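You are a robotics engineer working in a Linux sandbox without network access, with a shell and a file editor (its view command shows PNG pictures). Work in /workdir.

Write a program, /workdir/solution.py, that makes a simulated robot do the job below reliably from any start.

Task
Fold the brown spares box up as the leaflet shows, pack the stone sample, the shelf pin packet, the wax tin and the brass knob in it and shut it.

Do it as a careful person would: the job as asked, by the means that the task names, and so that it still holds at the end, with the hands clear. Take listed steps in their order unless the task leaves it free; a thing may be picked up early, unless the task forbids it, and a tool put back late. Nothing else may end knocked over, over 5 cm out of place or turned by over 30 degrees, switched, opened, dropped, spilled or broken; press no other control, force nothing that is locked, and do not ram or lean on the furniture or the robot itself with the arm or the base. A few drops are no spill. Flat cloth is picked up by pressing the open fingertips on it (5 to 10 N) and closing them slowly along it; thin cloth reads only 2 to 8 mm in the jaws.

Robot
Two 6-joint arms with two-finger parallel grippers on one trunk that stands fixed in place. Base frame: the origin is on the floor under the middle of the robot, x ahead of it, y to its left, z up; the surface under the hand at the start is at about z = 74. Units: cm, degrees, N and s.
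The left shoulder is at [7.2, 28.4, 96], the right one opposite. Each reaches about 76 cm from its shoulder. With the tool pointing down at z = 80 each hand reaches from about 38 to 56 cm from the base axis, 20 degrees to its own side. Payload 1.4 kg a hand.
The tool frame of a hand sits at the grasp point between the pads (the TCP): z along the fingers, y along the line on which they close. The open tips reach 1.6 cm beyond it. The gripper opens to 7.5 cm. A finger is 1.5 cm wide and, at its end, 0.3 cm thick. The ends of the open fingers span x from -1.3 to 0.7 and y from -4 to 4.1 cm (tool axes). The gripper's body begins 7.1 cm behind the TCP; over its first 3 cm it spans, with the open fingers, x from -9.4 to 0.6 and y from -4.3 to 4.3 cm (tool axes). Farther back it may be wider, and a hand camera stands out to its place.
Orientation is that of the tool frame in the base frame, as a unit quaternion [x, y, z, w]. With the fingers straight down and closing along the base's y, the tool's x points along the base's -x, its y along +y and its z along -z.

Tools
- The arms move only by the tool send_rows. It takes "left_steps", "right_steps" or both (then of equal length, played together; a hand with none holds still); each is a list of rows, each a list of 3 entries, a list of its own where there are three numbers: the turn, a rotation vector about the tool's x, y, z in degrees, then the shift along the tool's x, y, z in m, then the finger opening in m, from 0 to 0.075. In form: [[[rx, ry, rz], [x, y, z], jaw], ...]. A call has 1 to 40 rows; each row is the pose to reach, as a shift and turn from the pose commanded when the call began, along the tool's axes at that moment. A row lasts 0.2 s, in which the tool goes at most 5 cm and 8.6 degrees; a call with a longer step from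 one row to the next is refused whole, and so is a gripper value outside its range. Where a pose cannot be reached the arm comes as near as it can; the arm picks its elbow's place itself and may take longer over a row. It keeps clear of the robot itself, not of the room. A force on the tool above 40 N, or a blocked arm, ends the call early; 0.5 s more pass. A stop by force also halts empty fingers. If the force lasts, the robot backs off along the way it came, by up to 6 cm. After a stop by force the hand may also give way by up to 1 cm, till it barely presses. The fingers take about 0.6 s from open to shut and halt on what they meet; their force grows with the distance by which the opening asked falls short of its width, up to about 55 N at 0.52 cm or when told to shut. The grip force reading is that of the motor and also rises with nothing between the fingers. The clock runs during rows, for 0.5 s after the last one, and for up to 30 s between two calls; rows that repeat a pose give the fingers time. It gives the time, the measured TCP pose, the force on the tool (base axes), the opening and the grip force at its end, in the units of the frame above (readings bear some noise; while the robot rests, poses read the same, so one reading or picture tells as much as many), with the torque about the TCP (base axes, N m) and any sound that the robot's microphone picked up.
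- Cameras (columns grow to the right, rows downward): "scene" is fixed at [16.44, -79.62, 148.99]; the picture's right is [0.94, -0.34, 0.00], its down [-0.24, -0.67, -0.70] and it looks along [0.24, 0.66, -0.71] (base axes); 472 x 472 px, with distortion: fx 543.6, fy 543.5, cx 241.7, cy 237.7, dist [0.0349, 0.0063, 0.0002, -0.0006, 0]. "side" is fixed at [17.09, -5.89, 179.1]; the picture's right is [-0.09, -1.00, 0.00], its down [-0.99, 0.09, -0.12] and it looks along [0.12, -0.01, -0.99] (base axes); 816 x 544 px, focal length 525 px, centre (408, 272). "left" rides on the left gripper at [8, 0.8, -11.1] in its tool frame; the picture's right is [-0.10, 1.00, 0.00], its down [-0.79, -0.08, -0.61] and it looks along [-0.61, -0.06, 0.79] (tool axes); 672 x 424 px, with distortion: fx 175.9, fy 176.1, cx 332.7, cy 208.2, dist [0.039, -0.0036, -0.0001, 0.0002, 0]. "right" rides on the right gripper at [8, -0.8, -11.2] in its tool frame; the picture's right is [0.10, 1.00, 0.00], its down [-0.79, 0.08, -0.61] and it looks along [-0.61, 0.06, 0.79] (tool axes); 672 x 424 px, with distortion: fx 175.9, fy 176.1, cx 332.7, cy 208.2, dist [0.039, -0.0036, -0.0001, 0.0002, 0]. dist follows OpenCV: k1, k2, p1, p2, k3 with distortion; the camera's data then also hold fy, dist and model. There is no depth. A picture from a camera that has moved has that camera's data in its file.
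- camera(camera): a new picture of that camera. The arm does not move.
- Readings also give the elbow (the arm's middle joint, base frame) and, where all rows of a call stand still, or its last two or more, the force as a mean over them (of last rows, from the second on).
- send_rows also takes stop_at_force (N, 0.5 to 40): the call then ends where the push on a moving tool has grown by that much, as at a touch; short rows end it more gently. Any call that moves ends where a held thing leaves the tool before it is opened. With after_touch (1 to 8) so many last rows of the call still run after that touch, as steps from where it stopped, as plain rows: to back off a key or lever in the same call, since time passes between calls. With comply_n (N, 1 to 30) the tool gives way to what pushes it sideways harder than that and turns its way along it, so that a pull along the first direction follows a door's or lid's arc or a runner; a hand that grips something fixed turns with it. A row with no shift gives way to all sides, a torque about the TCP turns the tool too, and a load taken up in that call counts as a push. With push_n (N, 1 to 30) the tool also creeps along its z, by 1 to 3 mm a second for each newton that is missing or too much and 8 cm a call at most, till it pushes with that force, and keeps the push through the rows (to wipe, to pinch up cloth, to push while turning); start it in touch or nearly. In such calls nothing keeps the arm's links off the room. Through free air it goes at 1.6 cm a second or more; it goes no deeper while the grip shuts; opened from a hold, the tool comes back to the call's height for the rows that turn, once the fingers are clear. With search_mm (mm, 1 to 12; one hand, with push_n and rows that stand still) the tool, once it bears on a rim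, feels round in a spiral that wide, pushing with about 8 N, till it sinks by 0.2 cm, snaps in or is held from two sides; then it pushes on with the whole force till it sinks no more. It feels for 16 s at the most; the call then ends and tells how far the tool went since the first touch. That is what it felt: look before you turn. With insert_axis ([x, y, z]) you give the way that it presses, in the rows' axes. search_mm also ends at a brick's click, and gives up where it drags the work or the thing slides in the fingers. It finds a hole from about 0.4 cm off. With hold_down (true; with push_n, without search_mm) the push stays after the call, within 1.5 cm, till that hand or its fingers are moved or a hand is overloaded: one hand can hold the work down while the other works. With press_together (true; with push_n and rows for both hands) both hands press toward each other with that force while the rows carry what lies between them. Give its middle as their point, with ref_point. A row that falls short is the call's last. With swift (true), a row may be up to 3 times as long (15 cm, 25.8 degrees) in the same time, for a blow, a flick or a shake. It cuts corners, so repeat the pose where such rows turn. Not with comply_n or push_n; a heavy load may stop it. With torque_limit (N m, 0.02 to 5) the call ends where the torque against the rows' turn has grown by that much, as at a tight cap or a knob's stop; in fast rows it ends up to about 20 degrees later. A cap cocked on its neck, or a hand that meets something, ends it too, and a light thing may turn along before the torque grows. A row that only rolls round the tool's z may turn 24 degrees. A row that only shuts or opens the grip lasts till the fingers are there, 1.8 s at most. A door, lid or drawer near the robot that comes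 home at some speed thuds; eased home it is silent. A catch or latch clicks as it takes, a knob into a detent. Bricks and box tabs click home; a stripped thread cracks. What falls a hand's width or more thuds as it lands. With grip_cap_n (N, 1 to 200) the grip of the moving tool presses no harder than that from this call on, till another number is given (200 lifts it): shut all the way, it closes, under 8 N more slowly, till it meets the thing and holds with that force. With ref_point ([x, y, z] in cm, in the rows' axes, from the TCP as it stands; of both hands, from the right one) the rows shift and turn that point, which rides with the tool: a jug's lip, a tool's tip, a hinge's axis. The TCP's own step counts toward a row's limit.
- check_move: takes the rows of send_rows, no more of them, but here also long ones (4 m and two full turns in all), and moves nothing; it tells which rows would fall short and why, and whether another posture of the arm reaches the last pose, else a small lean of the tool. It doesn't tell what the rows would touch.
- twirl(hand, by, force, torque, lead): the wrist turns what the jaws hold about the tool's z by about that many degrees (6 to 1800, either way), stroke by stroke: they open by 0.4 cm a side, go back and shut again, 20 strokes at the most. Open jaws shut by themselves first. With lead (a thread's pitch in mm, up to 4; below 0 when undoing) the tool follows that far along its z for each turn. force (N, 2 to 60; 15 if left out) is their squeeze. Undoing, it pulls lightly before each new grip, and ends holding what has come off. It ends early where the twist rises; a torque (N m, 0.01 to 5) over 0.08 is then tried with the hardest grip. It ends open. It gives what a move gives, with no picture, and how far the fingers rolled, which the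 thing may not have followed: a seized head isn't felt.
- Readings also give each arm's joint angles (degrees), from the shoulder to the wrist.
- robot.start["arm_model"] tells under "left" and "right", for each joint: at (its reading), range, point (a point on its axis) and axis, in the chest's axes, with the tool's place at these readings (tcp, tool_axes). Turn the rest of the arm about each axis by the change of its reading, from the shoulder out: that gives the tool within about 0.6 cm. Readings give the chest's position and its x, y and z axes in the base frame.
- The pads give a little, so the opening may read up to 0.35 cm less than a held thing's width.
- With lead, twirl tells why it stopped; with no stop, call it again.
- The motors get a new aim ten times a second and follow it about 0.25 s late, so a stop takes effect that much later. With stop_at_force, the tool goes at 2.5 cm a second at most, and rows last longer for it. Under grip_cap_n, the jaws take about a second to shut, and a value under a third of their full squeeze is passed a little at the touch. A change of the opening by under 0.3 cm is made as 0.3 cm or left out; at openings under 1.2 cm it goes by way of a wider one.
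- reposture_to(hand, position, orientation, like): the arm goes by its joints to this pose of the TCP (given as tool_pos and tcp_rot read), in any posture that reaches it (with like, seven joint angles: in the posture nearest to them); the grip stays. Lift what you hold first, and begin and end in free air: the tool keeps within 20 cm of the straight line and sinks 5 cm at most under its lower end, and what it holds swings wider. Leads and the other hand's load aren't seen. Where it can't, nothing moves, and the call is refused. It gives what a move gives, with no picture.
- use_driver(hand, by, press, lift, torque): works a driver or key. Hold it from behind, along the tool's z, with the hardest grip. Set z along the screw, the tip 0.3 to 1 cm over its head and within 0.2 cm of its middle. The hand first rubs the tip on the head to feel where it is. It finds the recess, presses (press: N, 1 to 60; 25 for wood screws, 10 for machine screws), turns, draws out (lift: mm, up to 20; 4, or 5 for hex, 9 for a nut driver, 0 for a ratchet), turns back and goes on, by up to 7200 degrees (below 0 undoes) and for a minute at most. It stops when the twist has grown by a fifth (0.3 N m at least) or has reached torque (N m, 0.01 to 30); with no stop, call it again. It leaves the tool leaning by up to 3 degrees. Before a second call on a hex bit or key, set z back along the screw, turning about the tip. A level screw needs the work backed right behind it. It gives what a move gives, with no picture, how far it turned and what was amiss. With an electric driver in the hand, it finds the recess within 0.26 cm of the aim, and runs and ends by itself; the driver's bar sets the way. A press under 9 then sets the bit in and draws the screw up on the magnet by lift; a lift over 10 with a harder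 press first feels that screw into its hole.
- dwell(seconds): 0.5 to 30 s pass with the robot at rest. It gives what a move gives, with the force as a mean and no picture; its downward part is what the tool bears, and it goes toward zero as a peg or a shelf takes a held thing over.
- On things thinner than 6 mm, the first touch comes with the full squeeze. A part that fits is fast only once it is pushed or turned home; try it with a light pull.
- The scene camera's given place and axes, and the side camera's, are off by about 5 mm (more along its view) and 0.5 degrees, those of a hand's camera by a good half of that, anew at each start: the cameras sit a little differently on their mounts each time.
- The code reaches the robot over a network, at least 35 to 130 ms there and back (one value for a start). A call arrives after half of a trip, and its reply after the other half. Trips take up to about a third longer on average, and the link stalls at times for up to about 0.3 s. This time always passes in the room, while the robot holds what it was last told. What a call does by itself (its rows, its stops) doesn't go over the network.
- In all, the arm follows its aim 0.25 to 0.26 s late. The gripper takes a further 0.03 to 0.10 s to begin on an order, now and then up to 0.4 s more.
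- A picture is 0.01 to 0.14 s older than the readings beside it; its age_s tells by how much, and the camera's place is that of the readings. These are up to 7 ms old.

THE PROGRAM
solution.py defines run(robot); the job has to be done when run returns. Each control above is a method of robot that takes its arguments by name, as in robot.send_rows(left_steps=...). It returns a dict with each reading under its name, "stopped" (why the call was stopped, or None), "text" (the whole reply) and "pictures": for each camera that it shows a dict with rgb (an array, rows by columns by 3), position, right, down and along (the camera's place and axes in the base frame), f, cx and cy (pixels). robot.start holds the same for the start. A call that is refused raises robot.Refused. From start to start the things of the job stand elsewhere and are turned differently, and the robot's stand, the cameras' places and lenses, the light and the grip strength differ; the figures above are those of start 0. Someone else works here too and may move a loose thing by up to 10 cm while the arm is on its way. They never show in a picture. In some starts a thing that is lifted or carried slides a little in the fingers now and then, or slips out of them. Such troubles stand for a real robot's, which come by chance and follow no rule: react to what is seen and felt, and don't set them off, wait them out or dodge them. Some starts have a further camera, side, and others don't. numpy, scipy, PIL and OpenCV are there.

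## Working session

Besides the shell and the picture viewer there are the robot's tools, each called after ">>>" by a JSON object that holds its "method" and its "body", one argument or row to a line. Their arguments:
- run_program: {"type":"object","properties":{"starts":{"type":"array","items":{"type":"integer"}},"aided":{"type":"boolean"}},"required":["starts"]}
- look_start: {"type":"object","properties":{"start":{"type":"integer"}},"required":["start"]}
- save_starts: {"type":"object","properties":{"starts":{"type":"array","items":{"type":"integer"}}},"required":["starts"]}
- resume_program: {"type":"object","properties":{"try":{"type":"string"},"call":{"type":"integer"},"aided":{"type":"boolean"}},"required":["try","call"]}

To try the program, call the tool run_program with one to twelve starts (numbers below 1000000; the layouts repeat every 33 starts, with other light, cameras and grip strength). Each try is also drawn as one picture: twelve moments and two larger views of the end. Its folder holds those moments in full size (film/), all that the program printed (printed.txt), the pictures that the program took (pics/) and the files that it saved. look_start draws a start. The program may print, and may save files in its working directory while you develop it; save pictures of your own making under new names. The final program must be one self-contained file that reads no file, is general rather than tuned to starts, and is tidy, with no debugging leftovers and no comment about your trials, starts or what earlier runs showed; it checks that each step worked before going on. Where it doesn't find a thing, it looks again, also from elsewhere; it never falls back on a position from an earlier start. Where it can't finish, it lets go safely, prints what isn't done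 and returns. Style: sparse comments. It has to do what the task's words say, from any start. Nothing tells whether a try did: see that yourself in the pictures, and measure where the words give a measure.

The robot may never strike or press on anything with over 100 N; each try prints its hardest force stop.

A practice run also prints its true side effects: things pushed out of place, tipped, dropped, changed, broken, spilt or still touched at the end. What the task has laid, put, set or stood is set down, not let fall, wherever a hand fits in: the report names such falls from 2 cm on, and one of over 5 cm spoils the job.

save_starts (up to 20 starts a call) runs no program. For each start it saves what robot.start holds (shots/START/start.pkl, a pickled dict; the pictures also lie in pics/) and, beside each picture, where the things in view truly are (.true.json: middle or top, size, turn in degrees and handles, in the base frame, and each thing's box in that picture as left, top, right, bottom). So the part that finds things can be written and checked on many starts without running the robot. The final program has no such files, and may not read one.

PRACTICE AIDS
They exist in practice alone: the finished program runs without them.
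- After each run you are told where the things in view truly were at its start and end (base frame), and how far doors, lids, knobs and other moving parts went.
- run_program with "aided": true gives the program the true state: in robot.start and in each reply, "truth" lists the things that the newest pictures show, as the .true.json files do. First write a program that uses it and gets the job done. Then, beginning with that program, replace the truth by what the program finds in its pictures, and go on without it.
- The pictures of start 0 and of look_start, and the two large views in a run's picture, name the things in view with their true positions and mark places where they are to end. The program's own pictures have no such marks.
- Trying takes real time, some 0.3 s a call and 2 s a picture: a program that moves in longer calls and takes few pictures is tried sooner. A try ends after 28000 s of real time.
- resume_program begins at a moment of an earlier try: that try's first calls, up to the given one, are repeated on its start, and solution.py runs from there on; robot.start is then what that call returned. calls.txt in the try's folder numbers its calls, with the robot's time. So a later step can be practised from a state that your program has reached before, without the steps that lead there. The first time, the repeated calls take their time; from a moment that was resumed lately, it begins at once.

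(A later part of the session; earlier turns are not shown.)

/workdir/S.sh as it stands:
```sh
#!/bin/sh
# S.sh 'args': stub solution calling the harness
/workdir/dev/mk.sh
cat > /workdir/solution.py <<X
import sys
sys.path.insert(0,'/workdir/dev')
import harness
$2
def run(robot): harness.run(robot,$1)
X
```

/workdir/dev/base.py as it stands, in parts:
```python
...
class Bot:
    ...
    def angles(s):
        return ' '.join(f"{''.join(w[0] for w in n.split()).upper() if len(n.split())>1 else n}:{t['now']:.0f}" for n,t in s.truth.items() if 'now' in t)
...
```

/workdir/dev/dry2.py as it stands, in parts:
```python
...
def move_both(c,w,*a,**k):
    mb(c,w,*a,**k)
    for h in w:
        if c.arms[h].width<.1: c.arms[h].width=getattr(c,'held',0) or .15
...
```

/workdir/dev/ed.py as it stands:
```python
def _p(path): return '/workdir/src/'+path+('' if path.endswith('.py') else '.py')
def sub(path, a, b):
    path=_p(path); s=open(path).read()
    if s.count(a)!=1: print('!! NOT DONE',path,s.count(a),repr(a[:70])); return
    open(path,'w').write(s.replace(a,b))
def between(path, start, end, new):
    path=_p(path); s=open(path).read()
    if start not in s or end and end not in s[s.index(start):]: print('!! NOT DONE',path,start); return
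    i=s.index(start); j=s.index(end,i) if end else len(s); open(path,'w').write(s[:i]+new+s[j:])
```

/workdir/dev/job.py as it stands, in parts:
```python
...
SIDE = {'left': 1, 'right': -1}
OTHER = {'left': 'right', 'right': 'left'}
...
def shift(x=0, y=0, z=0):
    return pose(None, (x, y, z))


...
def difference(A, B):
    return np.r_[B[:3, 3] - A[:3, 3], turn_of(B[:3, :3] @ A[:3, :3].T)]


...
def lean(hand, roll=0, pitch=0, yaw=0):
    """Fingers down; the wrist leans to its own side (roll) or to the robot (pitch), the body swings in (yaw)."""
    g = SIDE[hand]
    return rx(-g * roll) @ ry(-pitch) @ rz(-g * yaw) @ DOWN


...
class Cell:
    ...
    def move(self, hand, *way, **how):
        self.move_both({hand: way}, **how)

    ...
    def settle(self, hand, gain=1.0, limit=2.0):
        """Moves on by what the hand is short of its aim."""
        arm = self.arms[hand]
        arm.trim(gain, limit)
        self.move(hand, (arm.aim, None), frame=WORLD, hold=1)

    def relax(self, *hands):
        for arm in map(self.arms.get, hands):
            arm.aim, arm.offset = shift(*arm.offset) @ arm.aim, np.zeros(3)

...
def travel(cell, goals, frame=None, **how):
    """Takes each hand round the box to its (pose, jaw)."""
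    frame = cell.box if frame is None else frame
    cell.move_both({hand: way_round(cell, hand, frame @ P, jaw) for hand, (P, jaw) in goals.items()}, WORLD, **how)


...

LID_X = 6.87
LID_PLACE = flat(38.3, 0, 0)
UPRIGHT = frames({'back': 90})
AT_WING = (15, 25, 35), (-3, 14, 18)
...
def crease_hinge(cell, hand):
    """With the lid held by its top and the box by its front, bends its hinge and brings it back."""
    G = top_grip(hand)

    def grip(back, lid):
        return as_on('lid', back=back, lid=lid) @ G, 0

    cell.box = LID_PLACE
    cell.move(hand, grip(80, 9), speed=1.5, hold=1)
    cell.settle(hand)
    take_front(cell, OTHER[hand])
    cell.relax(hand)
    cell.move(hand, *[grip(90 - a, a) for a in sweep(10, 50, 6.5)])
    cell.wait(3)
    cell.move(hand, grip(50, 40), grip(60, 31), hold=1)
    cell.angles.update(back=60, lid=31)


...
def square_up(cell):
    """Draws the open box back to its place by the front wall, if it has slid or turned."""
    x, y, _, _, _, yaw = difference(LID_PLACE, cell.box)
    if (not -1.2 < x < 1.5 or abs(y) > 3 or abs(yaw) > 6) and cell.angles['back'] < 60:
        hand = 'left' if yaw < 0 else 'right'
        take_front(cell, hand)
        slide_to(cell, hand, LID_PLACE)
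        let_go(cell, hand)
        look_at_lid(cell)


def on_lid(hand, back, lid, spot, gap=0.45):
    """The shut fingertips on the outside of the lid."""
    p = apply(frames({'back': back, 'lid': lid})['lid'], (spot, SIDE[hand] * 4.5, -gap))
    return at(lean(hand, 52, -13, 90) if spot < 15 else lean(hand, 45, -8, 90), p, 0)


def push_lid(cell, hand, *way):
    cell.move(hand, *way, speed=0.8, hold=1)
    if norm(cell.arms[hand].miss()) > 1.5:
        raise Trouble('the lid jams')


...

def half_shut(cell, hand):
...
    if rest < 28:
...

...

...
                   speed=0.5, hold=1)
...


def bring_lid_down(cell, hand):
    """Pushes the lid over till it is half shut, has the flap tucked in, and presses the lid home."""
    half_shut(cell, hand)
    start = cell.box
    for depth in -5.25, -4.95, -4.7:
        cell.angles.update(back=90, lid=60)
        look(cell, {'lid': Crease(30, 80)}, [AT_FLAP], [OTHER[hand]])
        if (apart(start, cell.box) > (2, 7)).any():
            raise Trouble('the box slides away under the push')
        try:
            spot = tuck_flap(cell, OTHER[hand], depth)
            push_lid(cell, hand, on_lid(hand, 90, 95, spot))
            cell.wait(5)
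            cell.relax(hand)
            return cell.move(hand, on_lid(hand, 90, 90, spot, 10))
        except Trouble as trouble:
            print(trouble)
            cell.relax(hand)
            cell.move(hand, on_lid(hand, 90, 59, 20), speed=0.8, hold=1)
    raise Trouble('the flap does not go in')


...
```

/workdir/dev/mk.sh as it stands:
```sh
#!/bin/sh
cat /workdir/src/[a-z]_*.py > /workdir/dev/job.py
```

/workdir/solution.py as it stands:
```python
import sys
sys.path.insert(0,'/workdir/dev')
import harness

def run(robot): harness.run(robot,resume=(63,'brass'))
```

>>> {"method": "resume_program", "body": {
  "try": "063_start56",
  "call": 406,
  "aided": true
}}

```text
start 56: the program ran to its end; ended at 1110 s after 218 calls; force stops 0; side effects: none; picture: runs/066_start56/film.png
truly, at the start (base frame, cm): brown spares box middle [39.1, 3.3, 74.1], turned -87.0 degrees; stone sample middle [30.2, 27.3, 74.9], turned 141.0 degrees; brown spares box inside top [39.2, 3.3, 74.2], turned -87.0 degrees; shelf pin packet middle [42.7, 30.9, 74.9], turned -20.0 degrees; wax tin middle [51.6, -18.9, 74.9], turned -76.0 degrees; brass knob middle [42.5, -22.5, 75.0], turned 91.0 degrees; brown spares box left side middle [38.5, 16.0, 74.1], turned to 0.0 degrees (shut 90.0, open 0.0); brown spares box right front ear middle [30.0, -9.8, 74.1], turned to -0.0 degrees (shut 90.0, open 0.0); brown spares box right side middle [39.7, -9.4, 74.1], turned to 0.0 degrees (shut 90.0, open 0.0); brown spares box left front ear middle [28.9, 15.5, 74.1], turned to -0.0 degrees (shut 90.0, open 0.0); brown spares box left back ear middle [48.0, 16.4, 74.1], turned to 0.0 degrees (shut 90.0, open 0.0); brown spares box front wall middle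 [29.5, 2.9, 74.1], turned to -0.0 degrees (shut 90.0, open 0.0); brown spares box wall top middle [26.7, 2.7, 74.1], turned to -0.0 degrees (shut 90.0, open 0.0); brown spares box inner wall middle [23.9, 2.6, 74.1], turned to -0.0 degrees (shut 90.0, open 0.0); brown spares box right back ear middle [49.2, -8.9, 74.1], turned to 0.0 degrees (shut 90.0, open 0.0); brown spares box back wall middle [48.7, 3.7, 74.1], turned to -0.0 degrees (shut 90.0, open 0.0)
truly, at the end (base frame, cm): brown spares box middle [32.7, -1.9, 74.1], turned -58.0 degrees; stone sample middle [31.5, 4.0, 75.1], turned 33.0 degrees; brown spares box inside top [32.8, -1.8, 74.2], turned -58.0 degrees; shelf pin packet middle [27.2, 1.0, 75.1], turned -57.0 degrees; wax tin middle [37.3, -5.0, 75.1], turned 30.0 degrees; brass knob middle [33.0, -7.7, 75.2], turned 104.0 degrees; brown spares box left lid wing middle [37.2, 12.4, 84.2], turned to 93.1 degrees (shut 90.0, open 0.0); brown spares box right side middle [38.1, -10.4, 76.7], turned to 89.3 degrees (shut 90.0, open 0.0); brown spares box lid flap middle [44.2, 5.5, 91.0], turned to 64.4 degrees (shut 90.0, open 0.0); brown spares box left back ear middle [34.6, 8.1, 76.7], turned to 85.5 degrees (shut 90.0, open 0.0); brown spares box wall top middle [27.0, -5.5, 79.3], turned to 91.6 degrees (shut 90.0, open 0.0); brown spares box lid middle [43.9, 5.3, 83.2], turned to 39.6 degrees (shut 90.0, open 0.0); brown spares box left side middle [27.2, 6.7, 76.7], turned to 89.3 degrees (shut 90.0, open 0.0); brown spares box front wall middle [26.8, -5.6, 76.7], turned to 89.5 degrees (shut 90.0, open 0.0); brown spares box inner wall middle [27.2, -5.3, 76.7], turned to 87.6 degrees (shut 90.0, open 0.0); brown spares box right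 lid wing middle [47.5, -3.7, 84.2], turned to 96.5 degrees (shut 90.0, open 0.0)
truly, parts that move: brown spares box left side turns from 90 (shut) to 0 (open) degrees: 0 at the start, 0 to 89.3 on the way, 89.3 at the end; brown spares box right front ear turns from 90 (shut) to 0 (open) degrees: -0 at the start, -0 to 89.6 on the way, 89.6 at the end; brown spares box right side turns from 90 (shut) to 0 (open) degrees: 0 at the start, 0 to 89.3 on the way, 89.3 at the end; brown spares box left front ear turns from 90 (shut) to 0 (open) degrees: -0 at the start, -0 to 89.6 on the way, 89.6 at the end; brown spares box left back ear turns from 90 (shut) to 0 (open) degrees: 0 at the start, 0 to 88.8 on the way, 85.5 at the end; brown spares box front wall turns from 90 (shut) to 0 (open) degrees: -0 at the start, -0 to 90.5 on the way, 89.5 at the end; brown spares box wall top turns from 90 (shut) to 0 (open) degrees: -0 at the start, -0 to 91.6 on the way, 91.6 at the end; brown spares box inner wall turns from 90 (shut) to 0 (open) degrees: -0 at the start, -0 to 90.8 on the way, 87.6 at the end
FAILED Trouble('the back does not stay folded')
```

```bash
cd /workdir; head -50 runs/066_start56/log.txt | cut -c1-200; ./S.sh "resume=(63,'wingR')"
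```

```text
413 SEEN look_at_lid:1807 38.9,-0.0,-0.6 err -0.3,-0.4,-0.6 sup 510/575 back:30[31](36/37) lid:37[36](35/36) flap:64[65](44/46) LW:96[94](47/51) RW:98[97](35/38)
414 shut_lid:1978 L 19.4,16.3,13.2 e0.3,0.3,0.1 w0.00 F[-4  0  0] R -8.0,-18.0,12.3 e0.0,-0.0,0.3 w0.00 F[-3  2  0] | 39.2,0.4,0 LS:89 RFE:90 RS:89 LFE:90 LBE:85 front:90 top:89 inner:90 RBE:85 back:3
415 shut_lid:1979 L 19.2,5.7,13.3 e0.1,0.2,0.1 w0.00 F[-6  1  1] | 39.2,0.4,0 
416 push_lid:1907 L 10.7,4.6,9.6 e0.1,0.1,0.2 w0.00 F[-4  2  1] | 39.2,0.4,0 back:45 lid:50
417 push_lid:1907 L 9.7,4.6,6.9 e-0.1,0.1,-0.1 w0.00 F[ 1  2 -1] | 37.7,-0.9,7 back:16 lid:80
418 push_lid:1907 L 6.9,4.4,8.9 e0.2,-0.1,-0.2 w0.00 F[5 0 0] | 37.7,-0.9,7 LBE:87 RBE:87 back:54 lid:53
419 push_lid:1907 L 3.2,4.6,9.6 e0.3,0.1,-0.2 w0.00 F[ 4  0 -2] | 36.5,-0.9,12 back:65
420 push_lid:1907 L 0.9,4.6,9.6 e0.4,0.1,-0.2 w0.00 F[ 3  0 -1] | 35.2,-1.8,20 
423 SEEN bring_lid_down:1955 35.0,-2.2,18.5 err -0.3,-0.3,-1.5 sup 84/138 lid:26[54](2/10)
424 shut_lid:1983 L 14.6,4.7,9.9 e0.1,0.2,-0.0 w0.00 F[-4  2  2] | 33.2,-2.2,29 LBE:85 back:28 lid:41
TROUBLE the box slides away under the push
425 release:2026 R -6.2,-13.4,10.5 e0.2,-0.0,0.1 w7.50 F[0 1 2] | 33.2,-2.2,29 
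426 release:2026 L 14.4,4.6,9.9 e-0.1,0.0,-0.1 w2.49 F[0 0 1] | 33.2,-2.2,29 back:32
427 retreat:2036 R -9.4,-23.0,18.0 e0.4,-0.1,-0.0 w7.50 F[-3  0 -1] | 33.2,-2.2,29 RBE:85
429 retreat:2036 L 7.2,28.3,18.0 e-0.1,-0.0,-0.0 w2.49 F[ 2 -1  0] | 33.2,-2.2,29 
433 SEEN fold_till:1603 32.8,-2.5,28.0 err -0.5,-0.1,-1.0 sup 166/187 back:33[32](8/9) lid:38[39](3/3) flap:69[65](1/1)
443 SEEN fold_till:1604 33.0,-2.5,28.0 err -0.3,-0.2,-1.0 sup 643/713 back:30[32](43/46) lid:42[39](29/30) flap:63[65](61/63)
444 take_front:1763 R -6.7,-10.6,9.4 e-0.0,-0.0,0.0 w5.00 F[-3  2  0] | 33.2,-2.2,29 
445 take_front:1763 R -6.7,-5.9,2.7 e-0.0,0.1,-0.1 w0.61 F[-1 -1  2] | 33.3,-2.1,29 
446 slide_to:1392 R -7.0,-5.9,2.8 e-0.4,0.1,0.0 w0.61 F[ 1  1 -1] | 38.0,0.6,2 lid:39
447 slide_to:1393 R -6.5,-6.0,2.8 e0.2,-0.0,-0.0 w0.61 F[-4 -1  0] | 38.6,0.5,2 
448 square_up:1896 R -6.4,-6.1,2.8 e0.2,-0.1,-0.0 w3.00 F[-2  0  0] | 38.6,0.5,2 
449 square_up:1896 R -6.1,-10.4,9.5 e0.5,0.2,0.1 w3.00 F[-1  0 -2] | 38.6,0.5,2 
456 SEEN look_at_lid:1807 38.3,0.0,1.1 err -0.3,-0.5,-0.9 sup 496/563 back:31[32](35/37) lid:39[39](34/35) flap:64[65](45/46) LW:96[94](46/50) RW:97[97](32/37)
457 shut_lid:1978 L 18.7,16.0,13.6 e0.4,-0.0,0.1 w0.00 F[-4  0 -1] R -7.9,-18.1,11.9 e0.1,-0.1,-0.1 w0.00 F[-2  1  0] | 38.6,0.5,2 
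458 shut_lid:1979 L 18.5,5.3,13.7 e0.2,-0.2,0.2 w0.00 F[-2  2  0] | 38.6,0.5,2 
459 push_lid:1907 L 10.8,4.5,9.5 e0.0,-0.0,0.1 w0.00 F[-6  1  1] | 38.6,0.5,2 back:39 lid:56
460 push_lid:1907 L 10.3,4.3,7.1 e0.3,-0.2,0.2 w0.00 F[3 1 1] | 38.5,0.5,2 back:45
461 push_lid:1907 L 6.8,4.4,8.8 e0.3,-0.1,-0.2 w0.00 F[ 5 -1 -1] | 38.1,0.5,4 LBE:88 RBE:88 back:66 lid:52
462 push_lid:1907 L 2.9,4.4,9.5 e0.1,-0.1,-0.1 w0.00 F[ 4  0 -2] | 35.3,-1.9,21 back:58
463 push_lid:1907 L 1.0,4.4,9.8 e0.4,-0.1,-0.0 w0.00 F[6 0 0] | 34.9,-1.9,22 back:64
466 SEEN bring_lid_down:1955 34.5,-2.4,21.5 err -0.5,-0.3,-0.5 sup 84/137 lid:34[54](4/13)
467 shut_lid:1983 L 14.5,4.7,10.0 e0.1,0.2,0.0 w0.00 F[-3  3  0] | 32.4,-2.6,28 LBE:85 back:29 lid:40
TROUBLE the box slides away under the push
468 release:2026 R -7.4,-12.9,9.8 e0.2,-0.1,-0.0 w7.50 F[ 0 -1 -2] | 32.4,-2.6,28 
469 release:2026 L 14.5,4.6,10.0 e-0.0,-0.0,0.0 w2.53 F[-4  3  0] | 32.4,-2.6,28 back:33
470 retreat:2036 L 9.2,27.8,17.9 e-0.1,-0.1,-0.1 w2.53 F[ 3 -1  0] | 32.4,-2.6,28 RBE:85
472 retreat:2036 R -10.1,-22.3,18.1 e0.3,0.1,0.1 w7.50 F[-2  0 -2] | 32.4,-2.6,28 
476 SEEN fold_till:1603 32.0,-2.9,27.3 err -0.5,-0.1,-0.7 sup 172/194 back:29[33](9/10) lid:46[42](2/2) flap:78[64](1/3)
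486 SEEN fold_till:1604 32.2,-2.9,27.1 err -0.4,-0.1,-0.9 sup 654/726 back:31[33](42/45) lid:42[39](29/30) flap:63[64](64/66)
487 take_front:1763 R -6.7,-10.7,9.4 e-0.0,-0.1,0.0 w5.04 F[-3  1 -1] | 32.4,-2.6,28 
488 take_front:1763 R -6.7,-5.9,2.8 e-0.1,0.1,0.0 w0.61 F[-3 -1  0] | 32.5,-2.5,28 
489 slide_to:1392 R -7.2,-6.1,2.8 e-0.6,-0.1,-0.0 w0.61 F[-4 -3  5] | 37.8,0.4,3 
490 slide_to:1393 R -6.5,-5.9,2.8 e0.2,0.1,0.0 w0.61 F[-4 -1  5] | 38.6,0.5,2 
491 square_up:1896 R -6.2,-5.8,2.9 e0.5,0.2,0.1 w3.00 F[-3 -1  1] | 38.6,0.5,2 
492 square_up:1896 R -6.0,-10.3,9.4 e0.6,0.3,0.1 w3.00 F[-1  1 -1] | 38.6,0.5,2 
499 SEEN look_at_lid:1807 38.3,0.0,0.9 err -0.3,-0.5,-1.1 sup 498/572 back:31[32](35/38) lid:40[39](33/34) flap:63[64](47/50) LW:96[94](46/51) RW:97[97](33/37)
500 shut_lid:1978 L 18.3,16.2,13.6 e0.2,0.2,0.0 w0.00 F[-4  0  0] R -7.8,-18.1,12.0 e0.2,-0.1,0.0 w0.00 F[-2  1  0] | 38.6,0.5,2 
501 shut_lid:1979 L 18.2,5.3,13.8 e0.0,-0.2,0.2 w0.00 F[-5  1  0] | 38.6,0.5,2 
502 push_lid:1907 L 11.0,4.5,9.4 e0.2,0.0,0.1 w0.00 F[-6  1  1] | 38.6,0.5,2 back:37 lid:58
```

```bash
cd /workdir/dev; cat > /tmp/e6.py <<'E'
from ed import *
sub('h_lid',"lean(hand, 50, -14, 90) if spot < 18 else","lean(hand, 52, -13, 90) if spot < 15 else")
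between('h_lid',"def half_shut(","def bring_lid_down(",'''def half_shut(cell, hand):
    """If the lid leans far over, the other hand brings the back wall up, or the wings would land on the back ears."""
    rest, helper = cell.angles['lid'], OTHER[hand]
    if rest < 28:
        way = (65, rest + 8, 18.6), (78, rest + 13, 19.4), (90, rest + 17, 20.2), (90, 59, 20)
        return push_lid(cell, hand, *[on_lid(hand, *stop) for stop in way])

    def beside(back, lid):
        return shift(0, SIDE[helper] * 10, 2) @ on_lid(helper, back, lid, 13.2, 1.6)[0], 0

    push_lid(cell, hand, on_lid(hand, 55, 50, 20.3))
    travel(cell, {helper: beside(55, 50)})
    cell.move(helper, on_lid(helper, 55, 50, 13.2, 1.6), speed=1.5)
    way = (57, 48), (68, 43), (80, 44), (90, 48), (90, 59)
    cell.move_both({h: [on_lid(h, *stop, spot) for stop in way] for h, spot in ((hand, 20.3), (helper, 13.2))},
                   speed=0.5, hold=1)
    cell.move(helper, on_lid(helper, 90, 59, 13.2, 1.6), beside(90, 59))


''')
E
PYTHONPATH=. python3 /tmp/e6.py; cd ..; ./S.sh "resume=(63,'brass')"; cd dev; LD=36 BK=31 python3 dry2.py shut shut 39.7 2 5;  LD=50 BK=42 python3 dry2.py shut shut 39.7 -2 -5;  LD=40 BK=42 python3 dry2.py shut shut 38.7 2 -5; LD=40 BK=42 python3 dry2.py shut shut 38.5 0 0; LD=40 BK=42 python3 dry2.py shut shut 37.2 0 0
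```

```text
shut 36 TROUBLE the right hand cannot reach [ 52.2 -11.5  81.8]
shut 59
shut 59
shut 60
shut 60
```

```bash
cd /workdir/dev; cat > /tmp/e7.py <<'E'
from ed import *
sub('h_lid',"x, y, _, _, _, yaw = difference(LID_PLACE, cell.box)\n","x, y, _, _, _, yaw = difference(LID_PLACE, cell.box) / (1 if cell.angles['lid'] < LEANING else 0.6)\n")
sub('h_lid',"    if rest < 28:","    if rest < LEANING:")
sub('h_lid',"LID_X = 6.87\n","LID_X = 6.87\nLEANING = 28\n")
E
PYTHONPATH=. python3 /tmp/e7.py; cd ..; ./S.sh "resume=(63,'brass')"; cd dev; LD=36 BK=31 python3 dry2.py shut shut 39.15 1.7 3.5
```

```text
shut 36 TROUBLE the right hand cannot reach [ 51.3 -12.1  81.8]
```

>>> {"method": "resume_program", "body": {
  "try": "063_start56",
  "call": 406,
  "aided": true
}}

```text
start 56: the program ran to its end; ended at 912 s after 85 calls; force stops 0; side effects: none; picture: runs/067_start56/film.png
truly, at the start (base frame, cm): brown spares box middle [39.1, 3.3, 74.1], turned -87.0 degrees; stone sample middle [30.2, 27.3, 74.9], turned 141.0 degrees; brown spares box inside top [39.2, 3.3, 74.2], turned -87.0 degrees; shelf pin packet middle [42.7, 30.9, 74.9], turned -20.0 degrees; wax tin middle [51.6, -18.9, 74.9], turned -76.0 degrees; brass knob middle [42.5, -22.5, 75.0], turned 91.0 degrees; brown spares box left side middle [38.5, 16.0, 74.1], turned to 0.0 degrees (shut 90.0, open 0.0); brown spares box right front ear middle [30.0, -9.8, 74.1], turned to -0.0 degrees (shut 90.0, open 0.0); brown spares box right side middle [39.7, -9.4, 74.1], turned to 0.0 degrees (shut 90.0, open 0.0); brown spares box left front ear middle [28.9, 15.5, 74.1], turned to -0.0 degrees (shut 90.0, open 0.0); brown spares box left back ear middle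 [48.0, 16.4, 74.1], turned to 0.0 degrees (shut 90.0, open 0.0); brown spares box front wall middle [29.5, 2.9, 74.1], turned to -0.0 degrees (shut 90.0, open 0.0); brown spares box wall top middle [26.7, 2.7, 74.1], turned to -0.0 degrees (shut 90.0, open 0.0); brown spares box inner wall middle [23.9, 2.6, 74.1], turned to -0.0 degrees (shut 90.0, open 0.0); brown spares box right back ear middle [49.2, -8.9, 74.1], turned to 0.0 degrees (shut 90.0, open 0.0); brown spares box back wall middle [48.7, 3.7, 74.1], turned to -0.0 degrees (shut 90.0, open 0.0)
truly, at the end (base frame, cm): brown spares box middle [38.5, 0.4, 74.1], turned -88.0 degrees; stone sample middle [40.4, 6.0, 75.1], turned 3.0 degrees; brown spares box inside top [38.6, 0.4, 74.2], turned -88.0 degrees; shelf pin packet middle [35.2, 5.6, 75.1], turned -88.0 degrees; wax tin middle [41.0, -4.6, 75.1], turned 0.0 degrees; brass knob middle [36.0, -4.8, 75.2], turned 74.0 degrees; brown spares box right lid wing middle [39.1, -9.1, 77.0], turned to 96.5 degrees (shut 90.0, open 0.0); brown spares box left lid wing middle [38.3, 10.0, 77.0], turned to 93.7 degrees (shut 90.0, open 0.0); brown spares box right side middle [38.9, -9.7, 76.7], turned to 89.5 degrees (shut 90.0, open 0.0); brown spares box left side middle [38.1, 10.5, 76.7], turned to 89.5 degrees (shut 90.0, open 0.0); brown spares box left front ear middle [31.5, 7.3, 76.7], turned to 89.6 degrees (shut 90.0, open 0.0); brown spares box wall top middle [31.7, 0.1, 79.3], turned to 90.0 degrees (shut 90.0, open 0.0); brown spares box lid middle [39.0, 0.4, 79.0], turned to 93.7 degrees (shut 90.0, open 0.0); brown spares box left back ear middle [44.9, 8.0, 76.7], turned to 89.5 degrees (shut 90.0, open 0.0); brown spares box front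 wall middle [31.5, 0.1, 76.7], turned to 89.5 degrees (shut 90.0, open 0.0); brown spares box lid flap middle [32.3, 0.1, 76.5], turned to 86.3 degrees (shut 90.0, open 0.0)
truly, parts that move: brown spares box left side turns from 90 (shut) to 0 (open) degrees: 0 at the start, 0 to 89.5 on the way, 89.5 at the end; brown spares box right front ear turns from 90 (shut) to 0 (open) degrees: -0 at the start, -0 to 89.6 on the way, 89.6 at the end; brown spares box right side turns from 90 (shut) to 0 (open) degrees: 0 at the start, 0 to 89.5 on the way, 89.5 at the end; brown spares box left front ear turns from 90 (shut) to 0 (open) degrees: -0 at the start, -0 to 89.6 on the way, 89.6 at the end; brown spares box left back ear turns from 90 (shut) to 0 (open) degrees: 0 at the start, 0 to 90 on the way, 89.5 at the end; brown spares box front wall turns from 90 (shut) to 0 (open) degrees: -0 at the start, -0 to 89.9 on the way, 89.5 at the end; brown spares box wall top turns from 90 (shut) to 0 (open) degrees: -0 at the start, -0 to 90 on the way, 90 at the end; brown spares box inner wall turns from 90 (shut) to 0 (open) degrees: -0 at the start, -0 to 90.7 on the way, 89.2 at the end
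```

```bash
cd /workdir; head -36 runs/067_start56/log.txt | cut -c1-170
```

```text
413 SEEN look_at_lid:1808 39.0,-0.0,-0.6 err -0.2,-0.4,-0.6 sup 511/576 back:30[31](36/37) lid:37[36](35/36) flap:64[65](44/46) LW:96[94](48/51) RW:98[97](35/37)
414 shut_lid:1986 L 19.3,16.3,13.2 e0.1,0.3,0.1 w0.00 F[-4  0  0] R -7.9,-18.1,12.4 e0.1,-0.1,0.4 w0.00 F[-3  2  1] | 39.2,0.4,0 LS:89 RFE:90 RS:89 LFE:90 LBE:85 front:90
415 shut_lid:1987 L 19.3,5.7,13.3 e0.2,0.2,0.2 w0.00 F[-6  1  1] | 39.2,0.4,0 
416 push_lid:1908 L 8.3,4.7,12.2 e-0.1,0.2,-0.1 w0.00 F[ 0  0 -2] | 39.2,0.4,0 RBE:87 back:53 lid:53
417 half_shut:1949 R 12.2,-14.5,8.0 e0.9,0.0,0.2 w0.00 F[-2  0  0] | 39.2,0.4,0 
418 half_shut:1950 R 11.7,-4.6,6.6 e0.3,-0.1,0.8 w0.00 F[-5  0  1] | 39.2,0.4,0 
419 half_shut:1952 L 0.8,4.5,9.9 e0.6,0.0,-0.1 w0.00 F[4 0 0] R 6.6,-4.4,6.7 e0.3,0.1,0.4 w0.00 F[ 5 -1 -1] | 35.3,-1.8,20 LBE:89 back:63 lid:55
420 half_shut:1954 R 7.3,-14.5,9.7 e0.4,0.0,0.4 w0.00 F[ 1 -1 -2] | 35.3,-1.8,20 
423 SEEN bring_lid_down:1963 34.9,-2.3,19.4 err -0.5,-0.3,-0.6 sup 80/134 lid:34[55](5/12)
424 shut_lid:1991 L 14.6,4.7,9.9 e0.2,0.2,-0.0 w0.00 F[-4  1  0] | 33.3,-2.2,30 LBE:85 back:27 lid:43
TROUBLE the box slides away under the push
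425 release:2034 R -6.5,-13.1,10.3 e0.1,-0.0,0.1 w7.50 F[ 1 -1 -1] | 33.3,-2.2,30 
426 release:2034 L 14.3,4.8,9.8 e-0.3,0.2,-0.1 w2.51 F[-1  0  0] | 33.3,-2.2,30 back:33
427 retreat:2044 R -9.6,-22.6,18.1 e0.4,0.0,0.1 w7.50 F[-3  1 -1] | 33.3,-2.2,30 RBE:85
429 retreat:2044 L 7.8,28.4,17.7 e-0.1,0.1,-0.3 w2.51 F[ 2 -1  0] | 33.3,-2.2,30 lid:37
433 SEEN fold_till:1603 32.9,-2.5,28.8 err -0.5,-0.0,-1.2 sup 166/185 back:31[33](8/8) lid:39[37](3/3) flap:67[65](1/1)
443 SEEN fold_till:1604 33.0,-2.5,28.9 err -0.4,-0.1,-1.1 sup 649/711 back:31[33](43/44) lid:39[37](33/34) flap:63[65](60/61)
444 take_front:1764 R -6.6,-10.6,9.4 e0.0,-0.0,0.1 w5.00 F[-3  2  1] | 33.3,-2.2,30 
445 take_front:1764 R -6.8,-5.9,2.6 e-0.2,0.1,-0.2 w0.61 F[-3  0  2] | 33.3,-2.2,30 
446 slide_to:1392 R -7.0,-6.0,2.7 e-0.3,-0.0,-0.1 w0.61 F[ 1  2 -2] | 38.0,0.5,2 
447 slide_to:1393 R -6.6,-6.1,2.8 e0.1,-0.1,0.0 w0.61 F[-2  0 -1] | 38.5,0.4,2 
448 square_up:1897 R -6.5,-6.1,2.8 e0.2,-0.1,0.0 w3.00 F[0 1 0] | 38.5,0.4,2 
449 square_up:1897 R -6.2,-10.6,9.3 e0.5,0.0,-0.1 w3.00 F[ 0  0 -2] | 38.5,0.4,2 
456 SEEN look_at_lid:1808 38.3,-0.1,1.1 err -0.2,-0.5,-0.9 sup 499/566 back:31[32](36/37) lid:38[37](34/35) flap:64[65](44/47) LW:96[94](47/52) RW:98[97](33/36)
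457 shut_lid:1986 L 19.0,16.1,13.5 e0.3,0.1,0.0 w0.00 F[-5  0 -2] R -7.8,-18.2,11.9 e0.2,-0.2,-0.1 w0.00 F[-1  1  0] | 38.5,0.4,2 
458 shut_lid:1987 L 18.7,5.5,13.6 e0.1,-0.0,0.2 w0.00 F[-5  2 -1] | 38.5,0.4,2 
459 push_lid:1908 L 8.2,4.6,12.1 e-0.1,0.1,-0.2 w0.00 F[ 2 -1 -1] | 38.5,0.4,2 RBE:87 back:52 lid:54
460 half_shut:1949 R 12.3,-14.5,7.4 e1.0,0.0,-0.4 w0.00 F[-2  1  0] | 38.5,0.4,2 
461 half_shut:1950 R 11.4,-4.5,5.9 e0.1,-0.0,0.1 w0.00 F[-6 -2  0] | 38.5,0.4,2 
462 half_shut:1952 L 0.4,4.4,9.9 e0.1,-0.1,-0.0 w0.00 F[ 3 -1  0] R 6.7,-4.4,6.3 e0.3,0.1,-0.0 w0.00 F[6 0 1] | 38.5,0.4,2 LBE:90 RBE:90 back:90 lid:58
463 half_shut:1954 R 7.1,-14.5,9.0 e0.1,-0.0,-0.3 w0.00 F[ 0  0 -2] | 38.5,0.4,2 lid:60
466 SEEN bring_lid_down:1963 38.2,-0.1,1.3 err -0.3,-0.5,-0.7 sup 102/115 lid:60[60](11/11)
467 push_lid:1908 L 0.5,4.4,9.6 e0.1,-0.1,-0.2 w0.00 F[ 4  0 -1] | 38.5,0.4,2 lid:62
468 tuck_flap:1922 L 0.4,4.5,9.8 e-0.0,-0.0,0.1 w0.00 F[ 4  0 -1] | 38.5,0.4,2 back:88
469 tuck_flap:1924 R -9.8,2.0,7.8 e-0.3,0.0,-0.0 w0.00 F[-1 -2  2] | 38.5,0.4,2 
470 tuck_flap:1927 R -8.2,1.8,7.7 e0.0,-0.2,-0.2 w0.00 F[-1  0  2] | 38.5,0.4,2 
```

```bash
cd /workdir/dev; cat > /tmp/e8.py <<'E'
from ed import *
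sub('h_lid',"lean(hand, 52, -13, 90) if spot < 15 else","lean(hand, 52, -10, 90) if spot < 15 else")
sub('h_lid',"""speed=1.5)
    way = (57, 48), (68, 43), (80, 44), (90, 48), (90, 59)
""","""speed=1.5, hold=1)
    cell.settle(helper, 0.7, 1)
    way = (62, 42), (74, 36), (86, 40), (90, 48), (90, 59)
""")
sub('h_lid',"""    cell.move(helper, on_lid(helper, 90, 59, 13.2, 1.6), beside""","""    cell.relax(helper)
    cell.move(helper, on_lid(helper, 90, 59, 13.2, 1.6), beside""")
E
PYTHONPATH=. python3 /tmp/e8.py; cd ..; ./S.sh "resume=(63,'brass')"; cd dev; LD=36 BK=31 python3 dry2.py shut shut 39.15 1.7 3.5;  LD=36 BK=31 python3 dry2.py shut shut 39.15 -1.7 -3.5
```

```text
shut 61
shut 60
```

>>> {"method": "resume_program", "body": {
  "try": "063_start56",
  "call": 406,
  "aided": true
}}

```text
start 56: the program ran to its end; ended at 840 s after 43 calls; force stops 0; side effects: none; picture: runs/068_start56/film.png
truly, at the start (base frame, cm): brown spares box middle [39.1, 3.3, 74.1], turned -87.0 degrees; stone sample middle [30.2, 27.3, 74.9], turned 141.0 degrees; brown spares box inside top [39.2, 3.3, 74.2], turned -87.0 degrees; shelf pin packet middle [42.7, 30.9, 74.9], turned -20.0 degrees; wax tin middle [51.6, -18.9, 74.9], turned -76.0 degrees; brass knob middle [42.5, -22.5, 75.0], turned 91.0 degrees; brown spares box left side middle [38.5, 16.0, 74.1], turned to 0.0 degrees (shut 90.0, open 0.0); brown spares box right front ear middle [30.0, -9.8, 74.1], turned to -0.0 degrees (shut 90.0, open 0.0); brown spares box right side middle [39.7, -9.4, 74.1], turned to 0.0 degrees (shut 90.0, open 0.0); brown spares box left front ear middle [28.9, 15.5, 74.1], turned to -0.0 degrees (shut 90.0, open 0.0); brown spares box left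 back ear middle [48.0, 16.4, 74.1], turned to 0.0 degrees (shut 90.0, open 0.0); brown spares box front wall middle [29.5, 2.9, 74.1], turned to -0.0 degrees (shut 90.0, open 0.0); brown spares box wall top middle [26.7, 2.7, 74.1], turned to -0.0 degrees (shut 90.0, open 0.0); brown spares box inner wall middle [23.9, 2.6, 74.1], turned to -0.0 degrees (shut 90.0, open 0.0); brown spares box right back ear middle [49.2, -8.9, 74.1], turned to 0.0 degrees (shut 90.0, open 0.0); brown spares box back wall middle [48.7, 3.7, 74.1], turned to -0.0 degrees (shut 90.0, open 0.0)
truly, at the end (base frame, cm): brown spares box middle [39.2, 0.4, 74.1], turned -90.0 degrees; stone sample middle [41.2, 6.0, 75.1], turned 1.0 degrees; brown spares box inside top [39.3, 0.4, 74.2], turned -90.0 degrees; shelf pin packet middle [36.1, 5.8, 75.1], turned -89.0 degrees; wax tin middle [41.5, -4.6, 75.1], turned -2.0 degrees; brass knob middle [36.5, -4.7, 75.2], turned 72.0 degrees; brown spares box right lid wing middle [39.3, -9.1, 77.0], turned to 96.6 degrees (shut 90.0, open 0.0); brown spares box right side middle [39.2, -9.7, 76.7], turned to 89.4 degrees (shut 90.0, open 0.0); brown spares box left lid wing middle [39.2, 10.1, 77.0], turned to 93.8 degrees (shut 90.0, open 0.0); brown spares box left side middle [39.1, 10.6, 76.7], turned to 89.4 degrees (shut 90.0, open 0.0); brown spares box right front ear middle [32.5, -6.8, 76.7], turned to 89.6 degrees (shut 90.0, open 0.0); brown spares box left front ear middle [32.4, 7.6, 76.7], turned to 89.6 degrees (shut 90.0, open 0.0); brown spares box wall top middle [32.4, 0.4, 79.3], turned to 89.2 degrees (shut 90.0, open 0.0); brown spares box lid middle [39.5, 0.4, 79.0], turned to 92.7 degrees (shut 90.0, open 0.0);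 brown spares box left back ear middle [45.8, 7.8, 76.7], turned to 89.6 degrees (shut 90.0, open 0.0); brown spares box front wall middle [32.2, 0.4, 76.7], turned to 89.5 degrees (shut 90.0, open 0.0)
truly, parts that move: brown spares box left side turns from 90 (shut) to 0 (open) degrees: 0 at the start, 0 to 89.4 on the way, 89.4 at the end; brown spares box right front ear turns from 90 (shut) to 0 (open) degrees: -0 at the start, -0 to 89.6 on the way, 89.6 at the end; brown spares box right side turns from 90 (shut) to 0 (open) degrees: 0 at the start, 0 to 89.4 on the way, 89.4 at the end; brown spares box left front ear turns from 90 (shut) to 0 (open) degrees: -0 at the start, -0 to 89.6 on the way, 89.6 at the end; brown spares box left back ear turns from 90 (shut) to 0 (open) degrees: 0 at the start, 0 to 90 on the way, 89.6 at the end; brown spares box front wall turns from 90 (shut) to 0 (open) degrees: -0 at the start, -0 to 89.5 on the way, 89.5 at the end; brown spares box wall top turns from 90 (shut) to 0 (open) degrees: -0 at the start, -0 to 89.2 on the way, 89.2 at the end; brown spares box inner wall turns from 90 (shut) to 0 (open) degrees: -0 at the start, -0 to 90 on the way, 90 at the end
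```

```bash
cd /workdir; head -14 runs/068_start56/log.txt | cut -c1-170; grep "TROUBLE\|STATE" runs/068_start56/log.txt;  ./S.sh "resume=(63,'wingR'),last='flap'"
```

```text
413 SEEN look_at_lid:1808 38.9,-0.1,-0.6 err -0.3,-0.5,-0.6 sup 507/575 back:30[31](36/37) lid:37[36](35/37) flap:64[65](44/46) LW:96[94](48/51) RW:97[97](35/38)
414 shut_lid:1988 L 19.2,16.3,13.2 e0.1,0.3,0.0 w0.00 F[-5  0  0] R -8.0,-18.0,12.3 e0.0,-0.0,0.3 w0.00 F[-3  2  0] | 39.2,0.4,0 LS:89 RFE:90 RS:89 LFE:90 LBE:85 front:90
415 shut_lid:1989 L 19.3,5.7,13.4 e0.2,0.2,0.2 w0.00 F[-6  1  1] | 39.2,0.4,0 
416 push_lid:1908 L 8.2,4.7,12.2 e-0.1,0.2,-0.1 w0.00 F[-1  0 -2] | 39.2,0.4,0 RBE:87 back:53 lid:53
417 half_shut:1949 R 12.3,-14.5,8.2 e0.9,-0.0,0.4 w0.00 F[-3  0  0] | 39.2,0.4,0 
418 half_shut:1950 R 11.7,-4.5,6.6 e0.4,-0.0,0.8 w0.00 F[-5 -1  1] | 39.2,0.4,0 
419 half_shut:1951 R 11.3,-4.5,5.7 e0.0,-0.0,-0.1 w0.00 F[ 4  0 -1] | 39.2,0.4,0 
420 half_shut:1953 L 0.3,4.6,9.8 e0.1,0.1,-0.2 w0.00 F[4 0 0] R 6.7,-4.3,6.3 e0.3,0.2,-0.0 w0.00 F[5 0 0] | 39.2,0.4,0 LBE:90 RBE:90 back:90 lid:59
421 half_shut:1956 R 7.3,-14.3,9.7 e0.4,0.2,0.5 w0.00 F[-1 -1 -1] | 39.2,0.4,0 
424 SEEN bring_lid_down:1965 38.9,0.0,-0.6 err -0.3,-0.4,-0.6 sup 95/110 lid:60[60](11/11)
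425 push_lid:1908 L 0.6,4.5,9.7 e0.2,0.0,-0.0 w0.00 F[ 0 -1  2] | 39.2,0.4,0 
426 tuck_flap:1922 L 0.3,4.5,9.6 e-0.1,0.0,-0.1 w0.00 F[ 5 -1  0] | 39.2,0.4,0 lid:63
427 tuck_flap:1924 R -9.3,2.5,8.6 e0.2,0.5,0.8 w0.00 F[ 0 -1  2] | 39.2,0.4,0 
428 tuck_flap:1927 R -8.1,1.8,7.7 e0.0,-0.2,-0.1 w0.00 F[-1  0  2] | 39.2,0.4,0 
STATE shut call 449 t 839 | 39.2,0.4,0 LS:89 RFE:90 RS:89 LFE:90 LBE:90 front:90 top:89 inner:90 RBE:90 back:90 LW:94 RW:97 lid:93 flap:88
```

>>> {"method": "resume_program", "body": {
  "try": "063_start56",
  "call": 323,
  "aided": true
}}

```text
start 56: the program ran to its end; ended at 657 s after 24 calls; force stops 0; side effects: none; picture: runs/069_start56/film.png
truly, at the start (base frame, cm): brown spares box middle [39.1, 3.3, 74.1], turned -87.0 degrees; stone sample middle [30.2, 27.3, 74.9], turned 141.0 degrees; brown spares box inside top [39.2, 3.3, 74.2], turned -87.0 degrees; shelf pin packet middle [42.7, 30.9, 74.9], turned -20.0 degrees; wax tin middle [51.6, -18.9, 74.9], turned -76.0 degrees; brass knob middle [42.5, -22.5, 75.0], turned 91.0 degrees; brown spares box left side middle [38.5, 16.0, 74.1], turned to 0.0 degrees (shut 90.0, open 0.0); brown spares box right front ear middle [30.0, -9.8, 74.1], turned to -0.0 degrees (shut 90.0, open 0.0); brown spares box right side middle [39.7, -9.4, 74.1], turned to 0.0 degrees (shut 90.0, open 0.0); brown spares box left front ear middle [28.9, 15.5, 74.1], turned to -0.0 degrees (shut 90.0, open 0.0); brown spares box left back ear middle [48.0, 16.4, 74.1], turned to 0.0 degrees (shut 90.0, open 0.0); brown spares box front wall middle [29.5, 2.9, 74.1], turned to -0.0 degrees (shut 90.0, open 0.0); brown spares box wall top middle [26.7, 2.7, 74.1], turned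 to -0.0 degrees (shut 90.0, open 0.0); brown spares box inner wall middle [23.9, 2.6, 74.1], turned to -0.0 degrees (shut 90.0, open 0.0); brown spares box right back ear middle [49.2, -8.9, 74.1], turned to 0.0 degrees (shut 90.0, open 0.0); brown spares box back wall middle [48.7, 3.7, 74.1], turned to -0.0 degrees (shut 90.0, open 0.0)
truly, at the end (base frame, cm): brown spares box middle [39.9, 0.3, 74.1], turned -91.0 degrees; stone sample middle [33.1, 36.2, 74.9], turned 90.0 degrees; brown spares box inside top [40.0, 0.3, 74.2], turned -91.0 degrees; shelf pin packet middle [42.7, 30.9, 74.9], turned -20.0 degrees; wax tin middle [49.0, -27.1, 74.9], turned -91.0 degrees; brass knob middle [38.7, -29.4, 75.0], turned 73.0 degrees; brown spares box right side middle [39.7, -9.8, 76.7], turned to 89.2 degrees (shut 90.0, open 0.0); brown spares box left side middle [40.0, 10.5, 76.7], turned to 89.2 degrees (shut 90.0, open 0.0); brown spares box right front ear middle [33.0, -6.8, 76.7], turned to 89.6 degrees (shut 90.0, open 0.0); brown spares box left front ear middle [33.2, 7.6, 76.7], turned to 89.6 degrees (shut 90.0, open 0.0); brown spares box wall top middle [33.1, 0.4, 79.3], turned to 89.5 degrees (shut 90.0, open 0.0); brown spares box right back ear middle [46.7, -7.1, 76.7], turned to 84.9 degrees (shut 90.0, open 0.0); brown spares box inner wall middle [33.4, 0.4, 76.7], turned to 89.7 degrees (shut 90.0, open 0.0); brown spares box front wall middle [32.9, 0.4, 76.7], turned to 89.5 degrees (shut 90.0, open 0.0); brown spares box left back ear middle [46.9, 7.6, 76.7], turned to 85.4 degrees (shut 90.0, open 0.0); brown spares box right lid wing middle [55.7, -9.4, 80.9], turned to 96.6 degrees (shut 90.0, open 0.0)
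truly, parts that move: brown spares box left side turns from 90 (shut) to 0 (open) degrees: 0 at the start, 0 to 147.8 on the way, 89.2 at the end; brown spares box right front ear turns from 90 (shut) to 0 (open) degrees: -0 at the start, -30.2 to 146.1 on the way, 89.6 at the end; brown spares box right side turns from 90 (shut) to 0 (open) degrees: 0 at the start, 0 to 150.7 on the way, 89.2 at the end; brown spares box left front ear turns from 90 (shut) to 0 (open) degrees: -0 at the start, -24.3 to 145.8 on the way, 89.6 at the end; brown spares box left back ear turns from 90 (shut) to 0 (open) degrees: 0 at the start, -24.3 to 146.5 on the way, 85.4 at the end; brown spares box front wall turns from 90 (shut) to 0 (open) degrees: -0 at the start, -0 to 90.5 on the way, 89.5 at the end; brown spares box wall top turns from 90 (shut) to 0 (open) degrees: -0 at the start, -0 to 137.7 on the way, 89.5 at the end; brown spares box inner wall turns from 90 (shut) to 0 (open) degrees: -0 at the start, -0 to 107.2 on the way, 89.7 at the end
```

```bash
cd /workdir; cut -c1-170 runs/069_start56/log.txt;  ./S.sh "resume=(63,'flap')"
```

```text
324 crease_hinge:1775 L 8.0,5.7,15.5 e-0.0,0.2,0.0 w0.10 F[-2 -1  1] | 38.4,0.4,1 t2 LS:89 RFE:90 RS:89 LFE:90 LBE:89 front:90 top:88 inner:91 RBE:89 back:78 LW:94 RW:97 
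325 crease_hinge:1776 L 7.9,5.5,15.5 e-0.0,-0.0,-0.0 w0.10 F[-5  2 -1] | 38.4,0.4,1 t2 
326 take_front:1764 R -6.6,-10.6,9.6 e0.1,-0.1,0.3 w5.00 F[0 0 2] | 38.4,0.4,1 t2 
327 take_front:1764 R -6.2,-5.5,3.2 e0.5,0.5,0.4 w0.61 F[-2  0  1] | 39.1,0.4,1 t2 lid:3
328 crease_hinge:1779 L 10.9,5.6,14.0 e-0.0,0.1,0.3 w0.10 F[-6  0  3] | 39.1,0.4,1 lid:38
329 wait 3 | 39.1,0.4,1 
330 crease_hinge:1781 L 9.4,5.6,14.8 e0.1,0.1,-0.1 w0.10 F[ 6 -2  0] | 39.1,0.5,1 lid:25
331 fold_flap:1793 L 9.3,3.5,19.0 e0.1,0.0,0.1 w1.22 F[ 4 -3  1] | 39.1,0.4,0 
332 fold_flap:1794 L 9.1,3.7,18.6 e-0.1,0.2,-0.3 w1.22 F[ 4 -2  2] | 39.1,0.4,0 
333 fold_flap:1795 L 9.2,3.6,18.6 e-0.0,0.1,-0.3 w0.11 F[ 6 -3  1] | 39.1,0.4,0 flap:-2
334 fold_flap:1797 L 17.9,3.2,13.2 e-0.3,-0.3,-0.8 w0.11 F[-6 -1  4] | 40.3,0.3,-2 t2 LBE:85 lid:76 flap:95
335 wait 3 | 40.7,0.2,-2 t3 
336 fold_flap:1799 L 14.8,3.5,17.0 e0.1,-0.0,0.1 w0.11 F[ 0  0 -1] | 39.9,0.3,-1 t2 RBE:85 lid:46 flap:56
337 fold_flap:1800 L 14.6,3.6,17.0 e-0.0,0.1,0.0 w2.51 F[-2  0 -1] | 39.9,0.3,-1 t2 
338 fold_flap:1800 L 10.6,5.7,20.8 e0.0,-0.0,0.1 w2.51 F[ 2 -2  0] | 39.9,0.3,-1 t2 back:9 flap:54
339 fold_flap:1801 R -5.9,-5.5,3.3 e0.7,0.5,0.5 w3.00 F[1 0 0] | 39.9,0.3,-1 
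340 fold_flap:1801 R -6.2,-10.2,10.0 e0.5,0.4,0.7 w3.00 F[-1  1 -2] | 39.9,0.3,-1 lid:34
347 SEEN look_at_lid:1808 39.6,-0.2,-1.7 err -0.3,-0.5,-0.7 sup 503/567 back:8[8](29/34) lid:34[34](30/40) flap:53[54](43/50) LW:96[94](55/55) RW:98[97](40/41)
347 SEEN flap 39.6,-0.2,-1.7 err -0.3,-0.5,-0.7
STATE flap call 347 t 657 | 39.9,0.3,-1 LS:89 RFE:90 RS:89 LFE:90 LBE:85 front:90 top:90 inner:90 RBE:85 back:8 LW:94 RW:97 lid:34 flap:54
END t 657 real 65 calls 347
```

>>> {"method": "resume_program", "body": {
  "try": "063_start51",
  "call": 383,
  "aided": true
}}

```text
start 51: the program ran to its end; ended at 966 s after 138 calls; force stops 0; side effects: none; picture: runs/070_start51/film.png
truly, at the start (base frame, cm): brown spares box middle [35.2, 3.1, 74.1], turned -67.0 degrees; stone sample middle [22.5, 33.6, 74.9], turned -8.0 degrees; brown spares box inside top [35.3, 3.2, 74.2], turned -67.0 degrees; shelf pin packet middle [27.9, 25.1, 74.9], turned 6.0 degrees; wax tin middle [53.5, -25.4, 74.9], turned 73.0 degrees; brass knob middle [22.6, -29.8, 75.0], turned -167.0 degrees; brown spares box right front ear middle [31.4, -12.3, 74.1], turned to -0.0 degrees (shut 90.0, open 0.0); brown spares box left back ear middle [38.9, 18.6, 74.1], turned to 0.0 degrees (shut 90.0, open 0.0); brown spares box left side middle [30.1, 14.8, 74.1], turned to 0.0 degrees (shut 90.0, open 0.0); brown spares box right side middle [40.3, -8.5, 74.1], turned to 0.0 degrees (shut 90.0, open 0.0); brown spares box front wall middle [26.4, -0.7, 74.1], turned to -0.0 degrees (shut 90.0, open 0.0); brown spares box wall top middle [23.8, -1.8, 74.1], turned to -0.0 degrees (shut 90.0, open 0.0); brown spares box inner wall middle [21.3, -2.9, 74.1], turned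 to -0.0 degrees (shut 90.0, open 0.0); brown spares box left lid wing middle [48.1, 21.5, 74.1], turned to 0.0 degrees (shut 90.0, open 0.0); brown spares box left front ear middle [21.3, 10.9, 74.1], turned to -0.0 degrees (shut 90.0, open 0.0); brown spares box back wall middle [44.0, 7.0, 74.1], turned to -0.0 degrees (shut 90.0, open 0.0)
truly, at the end (base frame, cm): brown spares box middle [38.2, 0.0, 74.1], turned -90.0 degrees; stone sample middle [40.3, 4.6, 75.1], turned -180.0 degrees; brown spares box inside top [38.3, 0.0, 74.2], turned -90.0 degrees; shelf pin packet middle [34.8, -3.6, 75.1], turned -95.0 degrees; wax tin middle [40.4, -5.2, 75.1], turned -131.0 degrees; brass knob middle [22.6, -29.8, 75.0], turned -167.0 degrees; brown spares box right side middle [38.1, -10.1, 76.7], turned to 89.2 degrees (shut 90.0, open 0.0); brown spares box left side middle [38.2, 10.1, 76.7], turned to 89.2 degrees (shut 90.0, open 0.0); brown spares box left front ear middle [31.4, 7.2, 76.7], turned to 89.6 degrees (shut 90.0, open 0.0); brown spares box right lid wing middle [50.9, -9.6, 84.4], turned to 96.0 degrees (shut 90.0, open 0.0); brown spares box left lid wing middle [51.0, 9.5, 84.4], turned to 96.3 degrees (shut 90.0, open 0.0); brown spares box right back ear middle [45.1, -7.4, 76.7], turned to 86.0 degrees (shut 90.0, open 0.0); brown spares box left back ear middle [45.1, 7.3, 76.7], turned to 86.0 degrees (shut 90.0, open 0.0); brown spares box wall top middle [31.4, 0.0, 79.3], turned to 89.2 degrees (shut 90.0, open 0.0); brown spares box inner wall middle [31.7, 0.0, 76.7], turned to 90.0 degrees (shut 90.0, open 0.0); brown spares box front wall middle [31.2, 0.0, 76.7], turned to 89.5 degrees (shut 90.0, open 0.0)
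truly, parts that move: brown spares box right front ear turns from 90 (shut) to 0 (open) degrees: -0 at the start, -29 to 147 on the way, 89.6 at the end; brown spares box left back ear turns from 90 (shut) to 0 (open) degrees: 0 at the start, -21.7 to 146.9 on the way, 86 at the end; brown spares box left side turns from 90 (shut) to 0 (open) degrees: 0 at the start, 0 to 146.9 on the way, 89.2 at the end; brown spares box right side turns from 90 (shut) to 0 (open) degrees: 0 at the start, 0 to 150.5 on the way, 89.2 at the end; brown spares box front wall turns from 90 (shut) to 0 (open) degrees: -0 at the start, -0 to 90.4 on the way, 89.5 at the end; brown spares box wall top turns from 90 (shut) to 0 (open) degrees: -0 at the start, -0 to 138.7 on the way, 89.2 at the end; brown spares box inner wall turns from 90 (shut) to 0 (open) degrees: -0 at the start, -0 to 105.7 on the way, 90 at the end; brown spares box left lid wing turns from 90 (shut) to 0 (open) degrees: 0 at the start, 0 to 165.6 on the way, 96.3 at the end
FAILED Unreachable('a move was stopped: out of reach')
```

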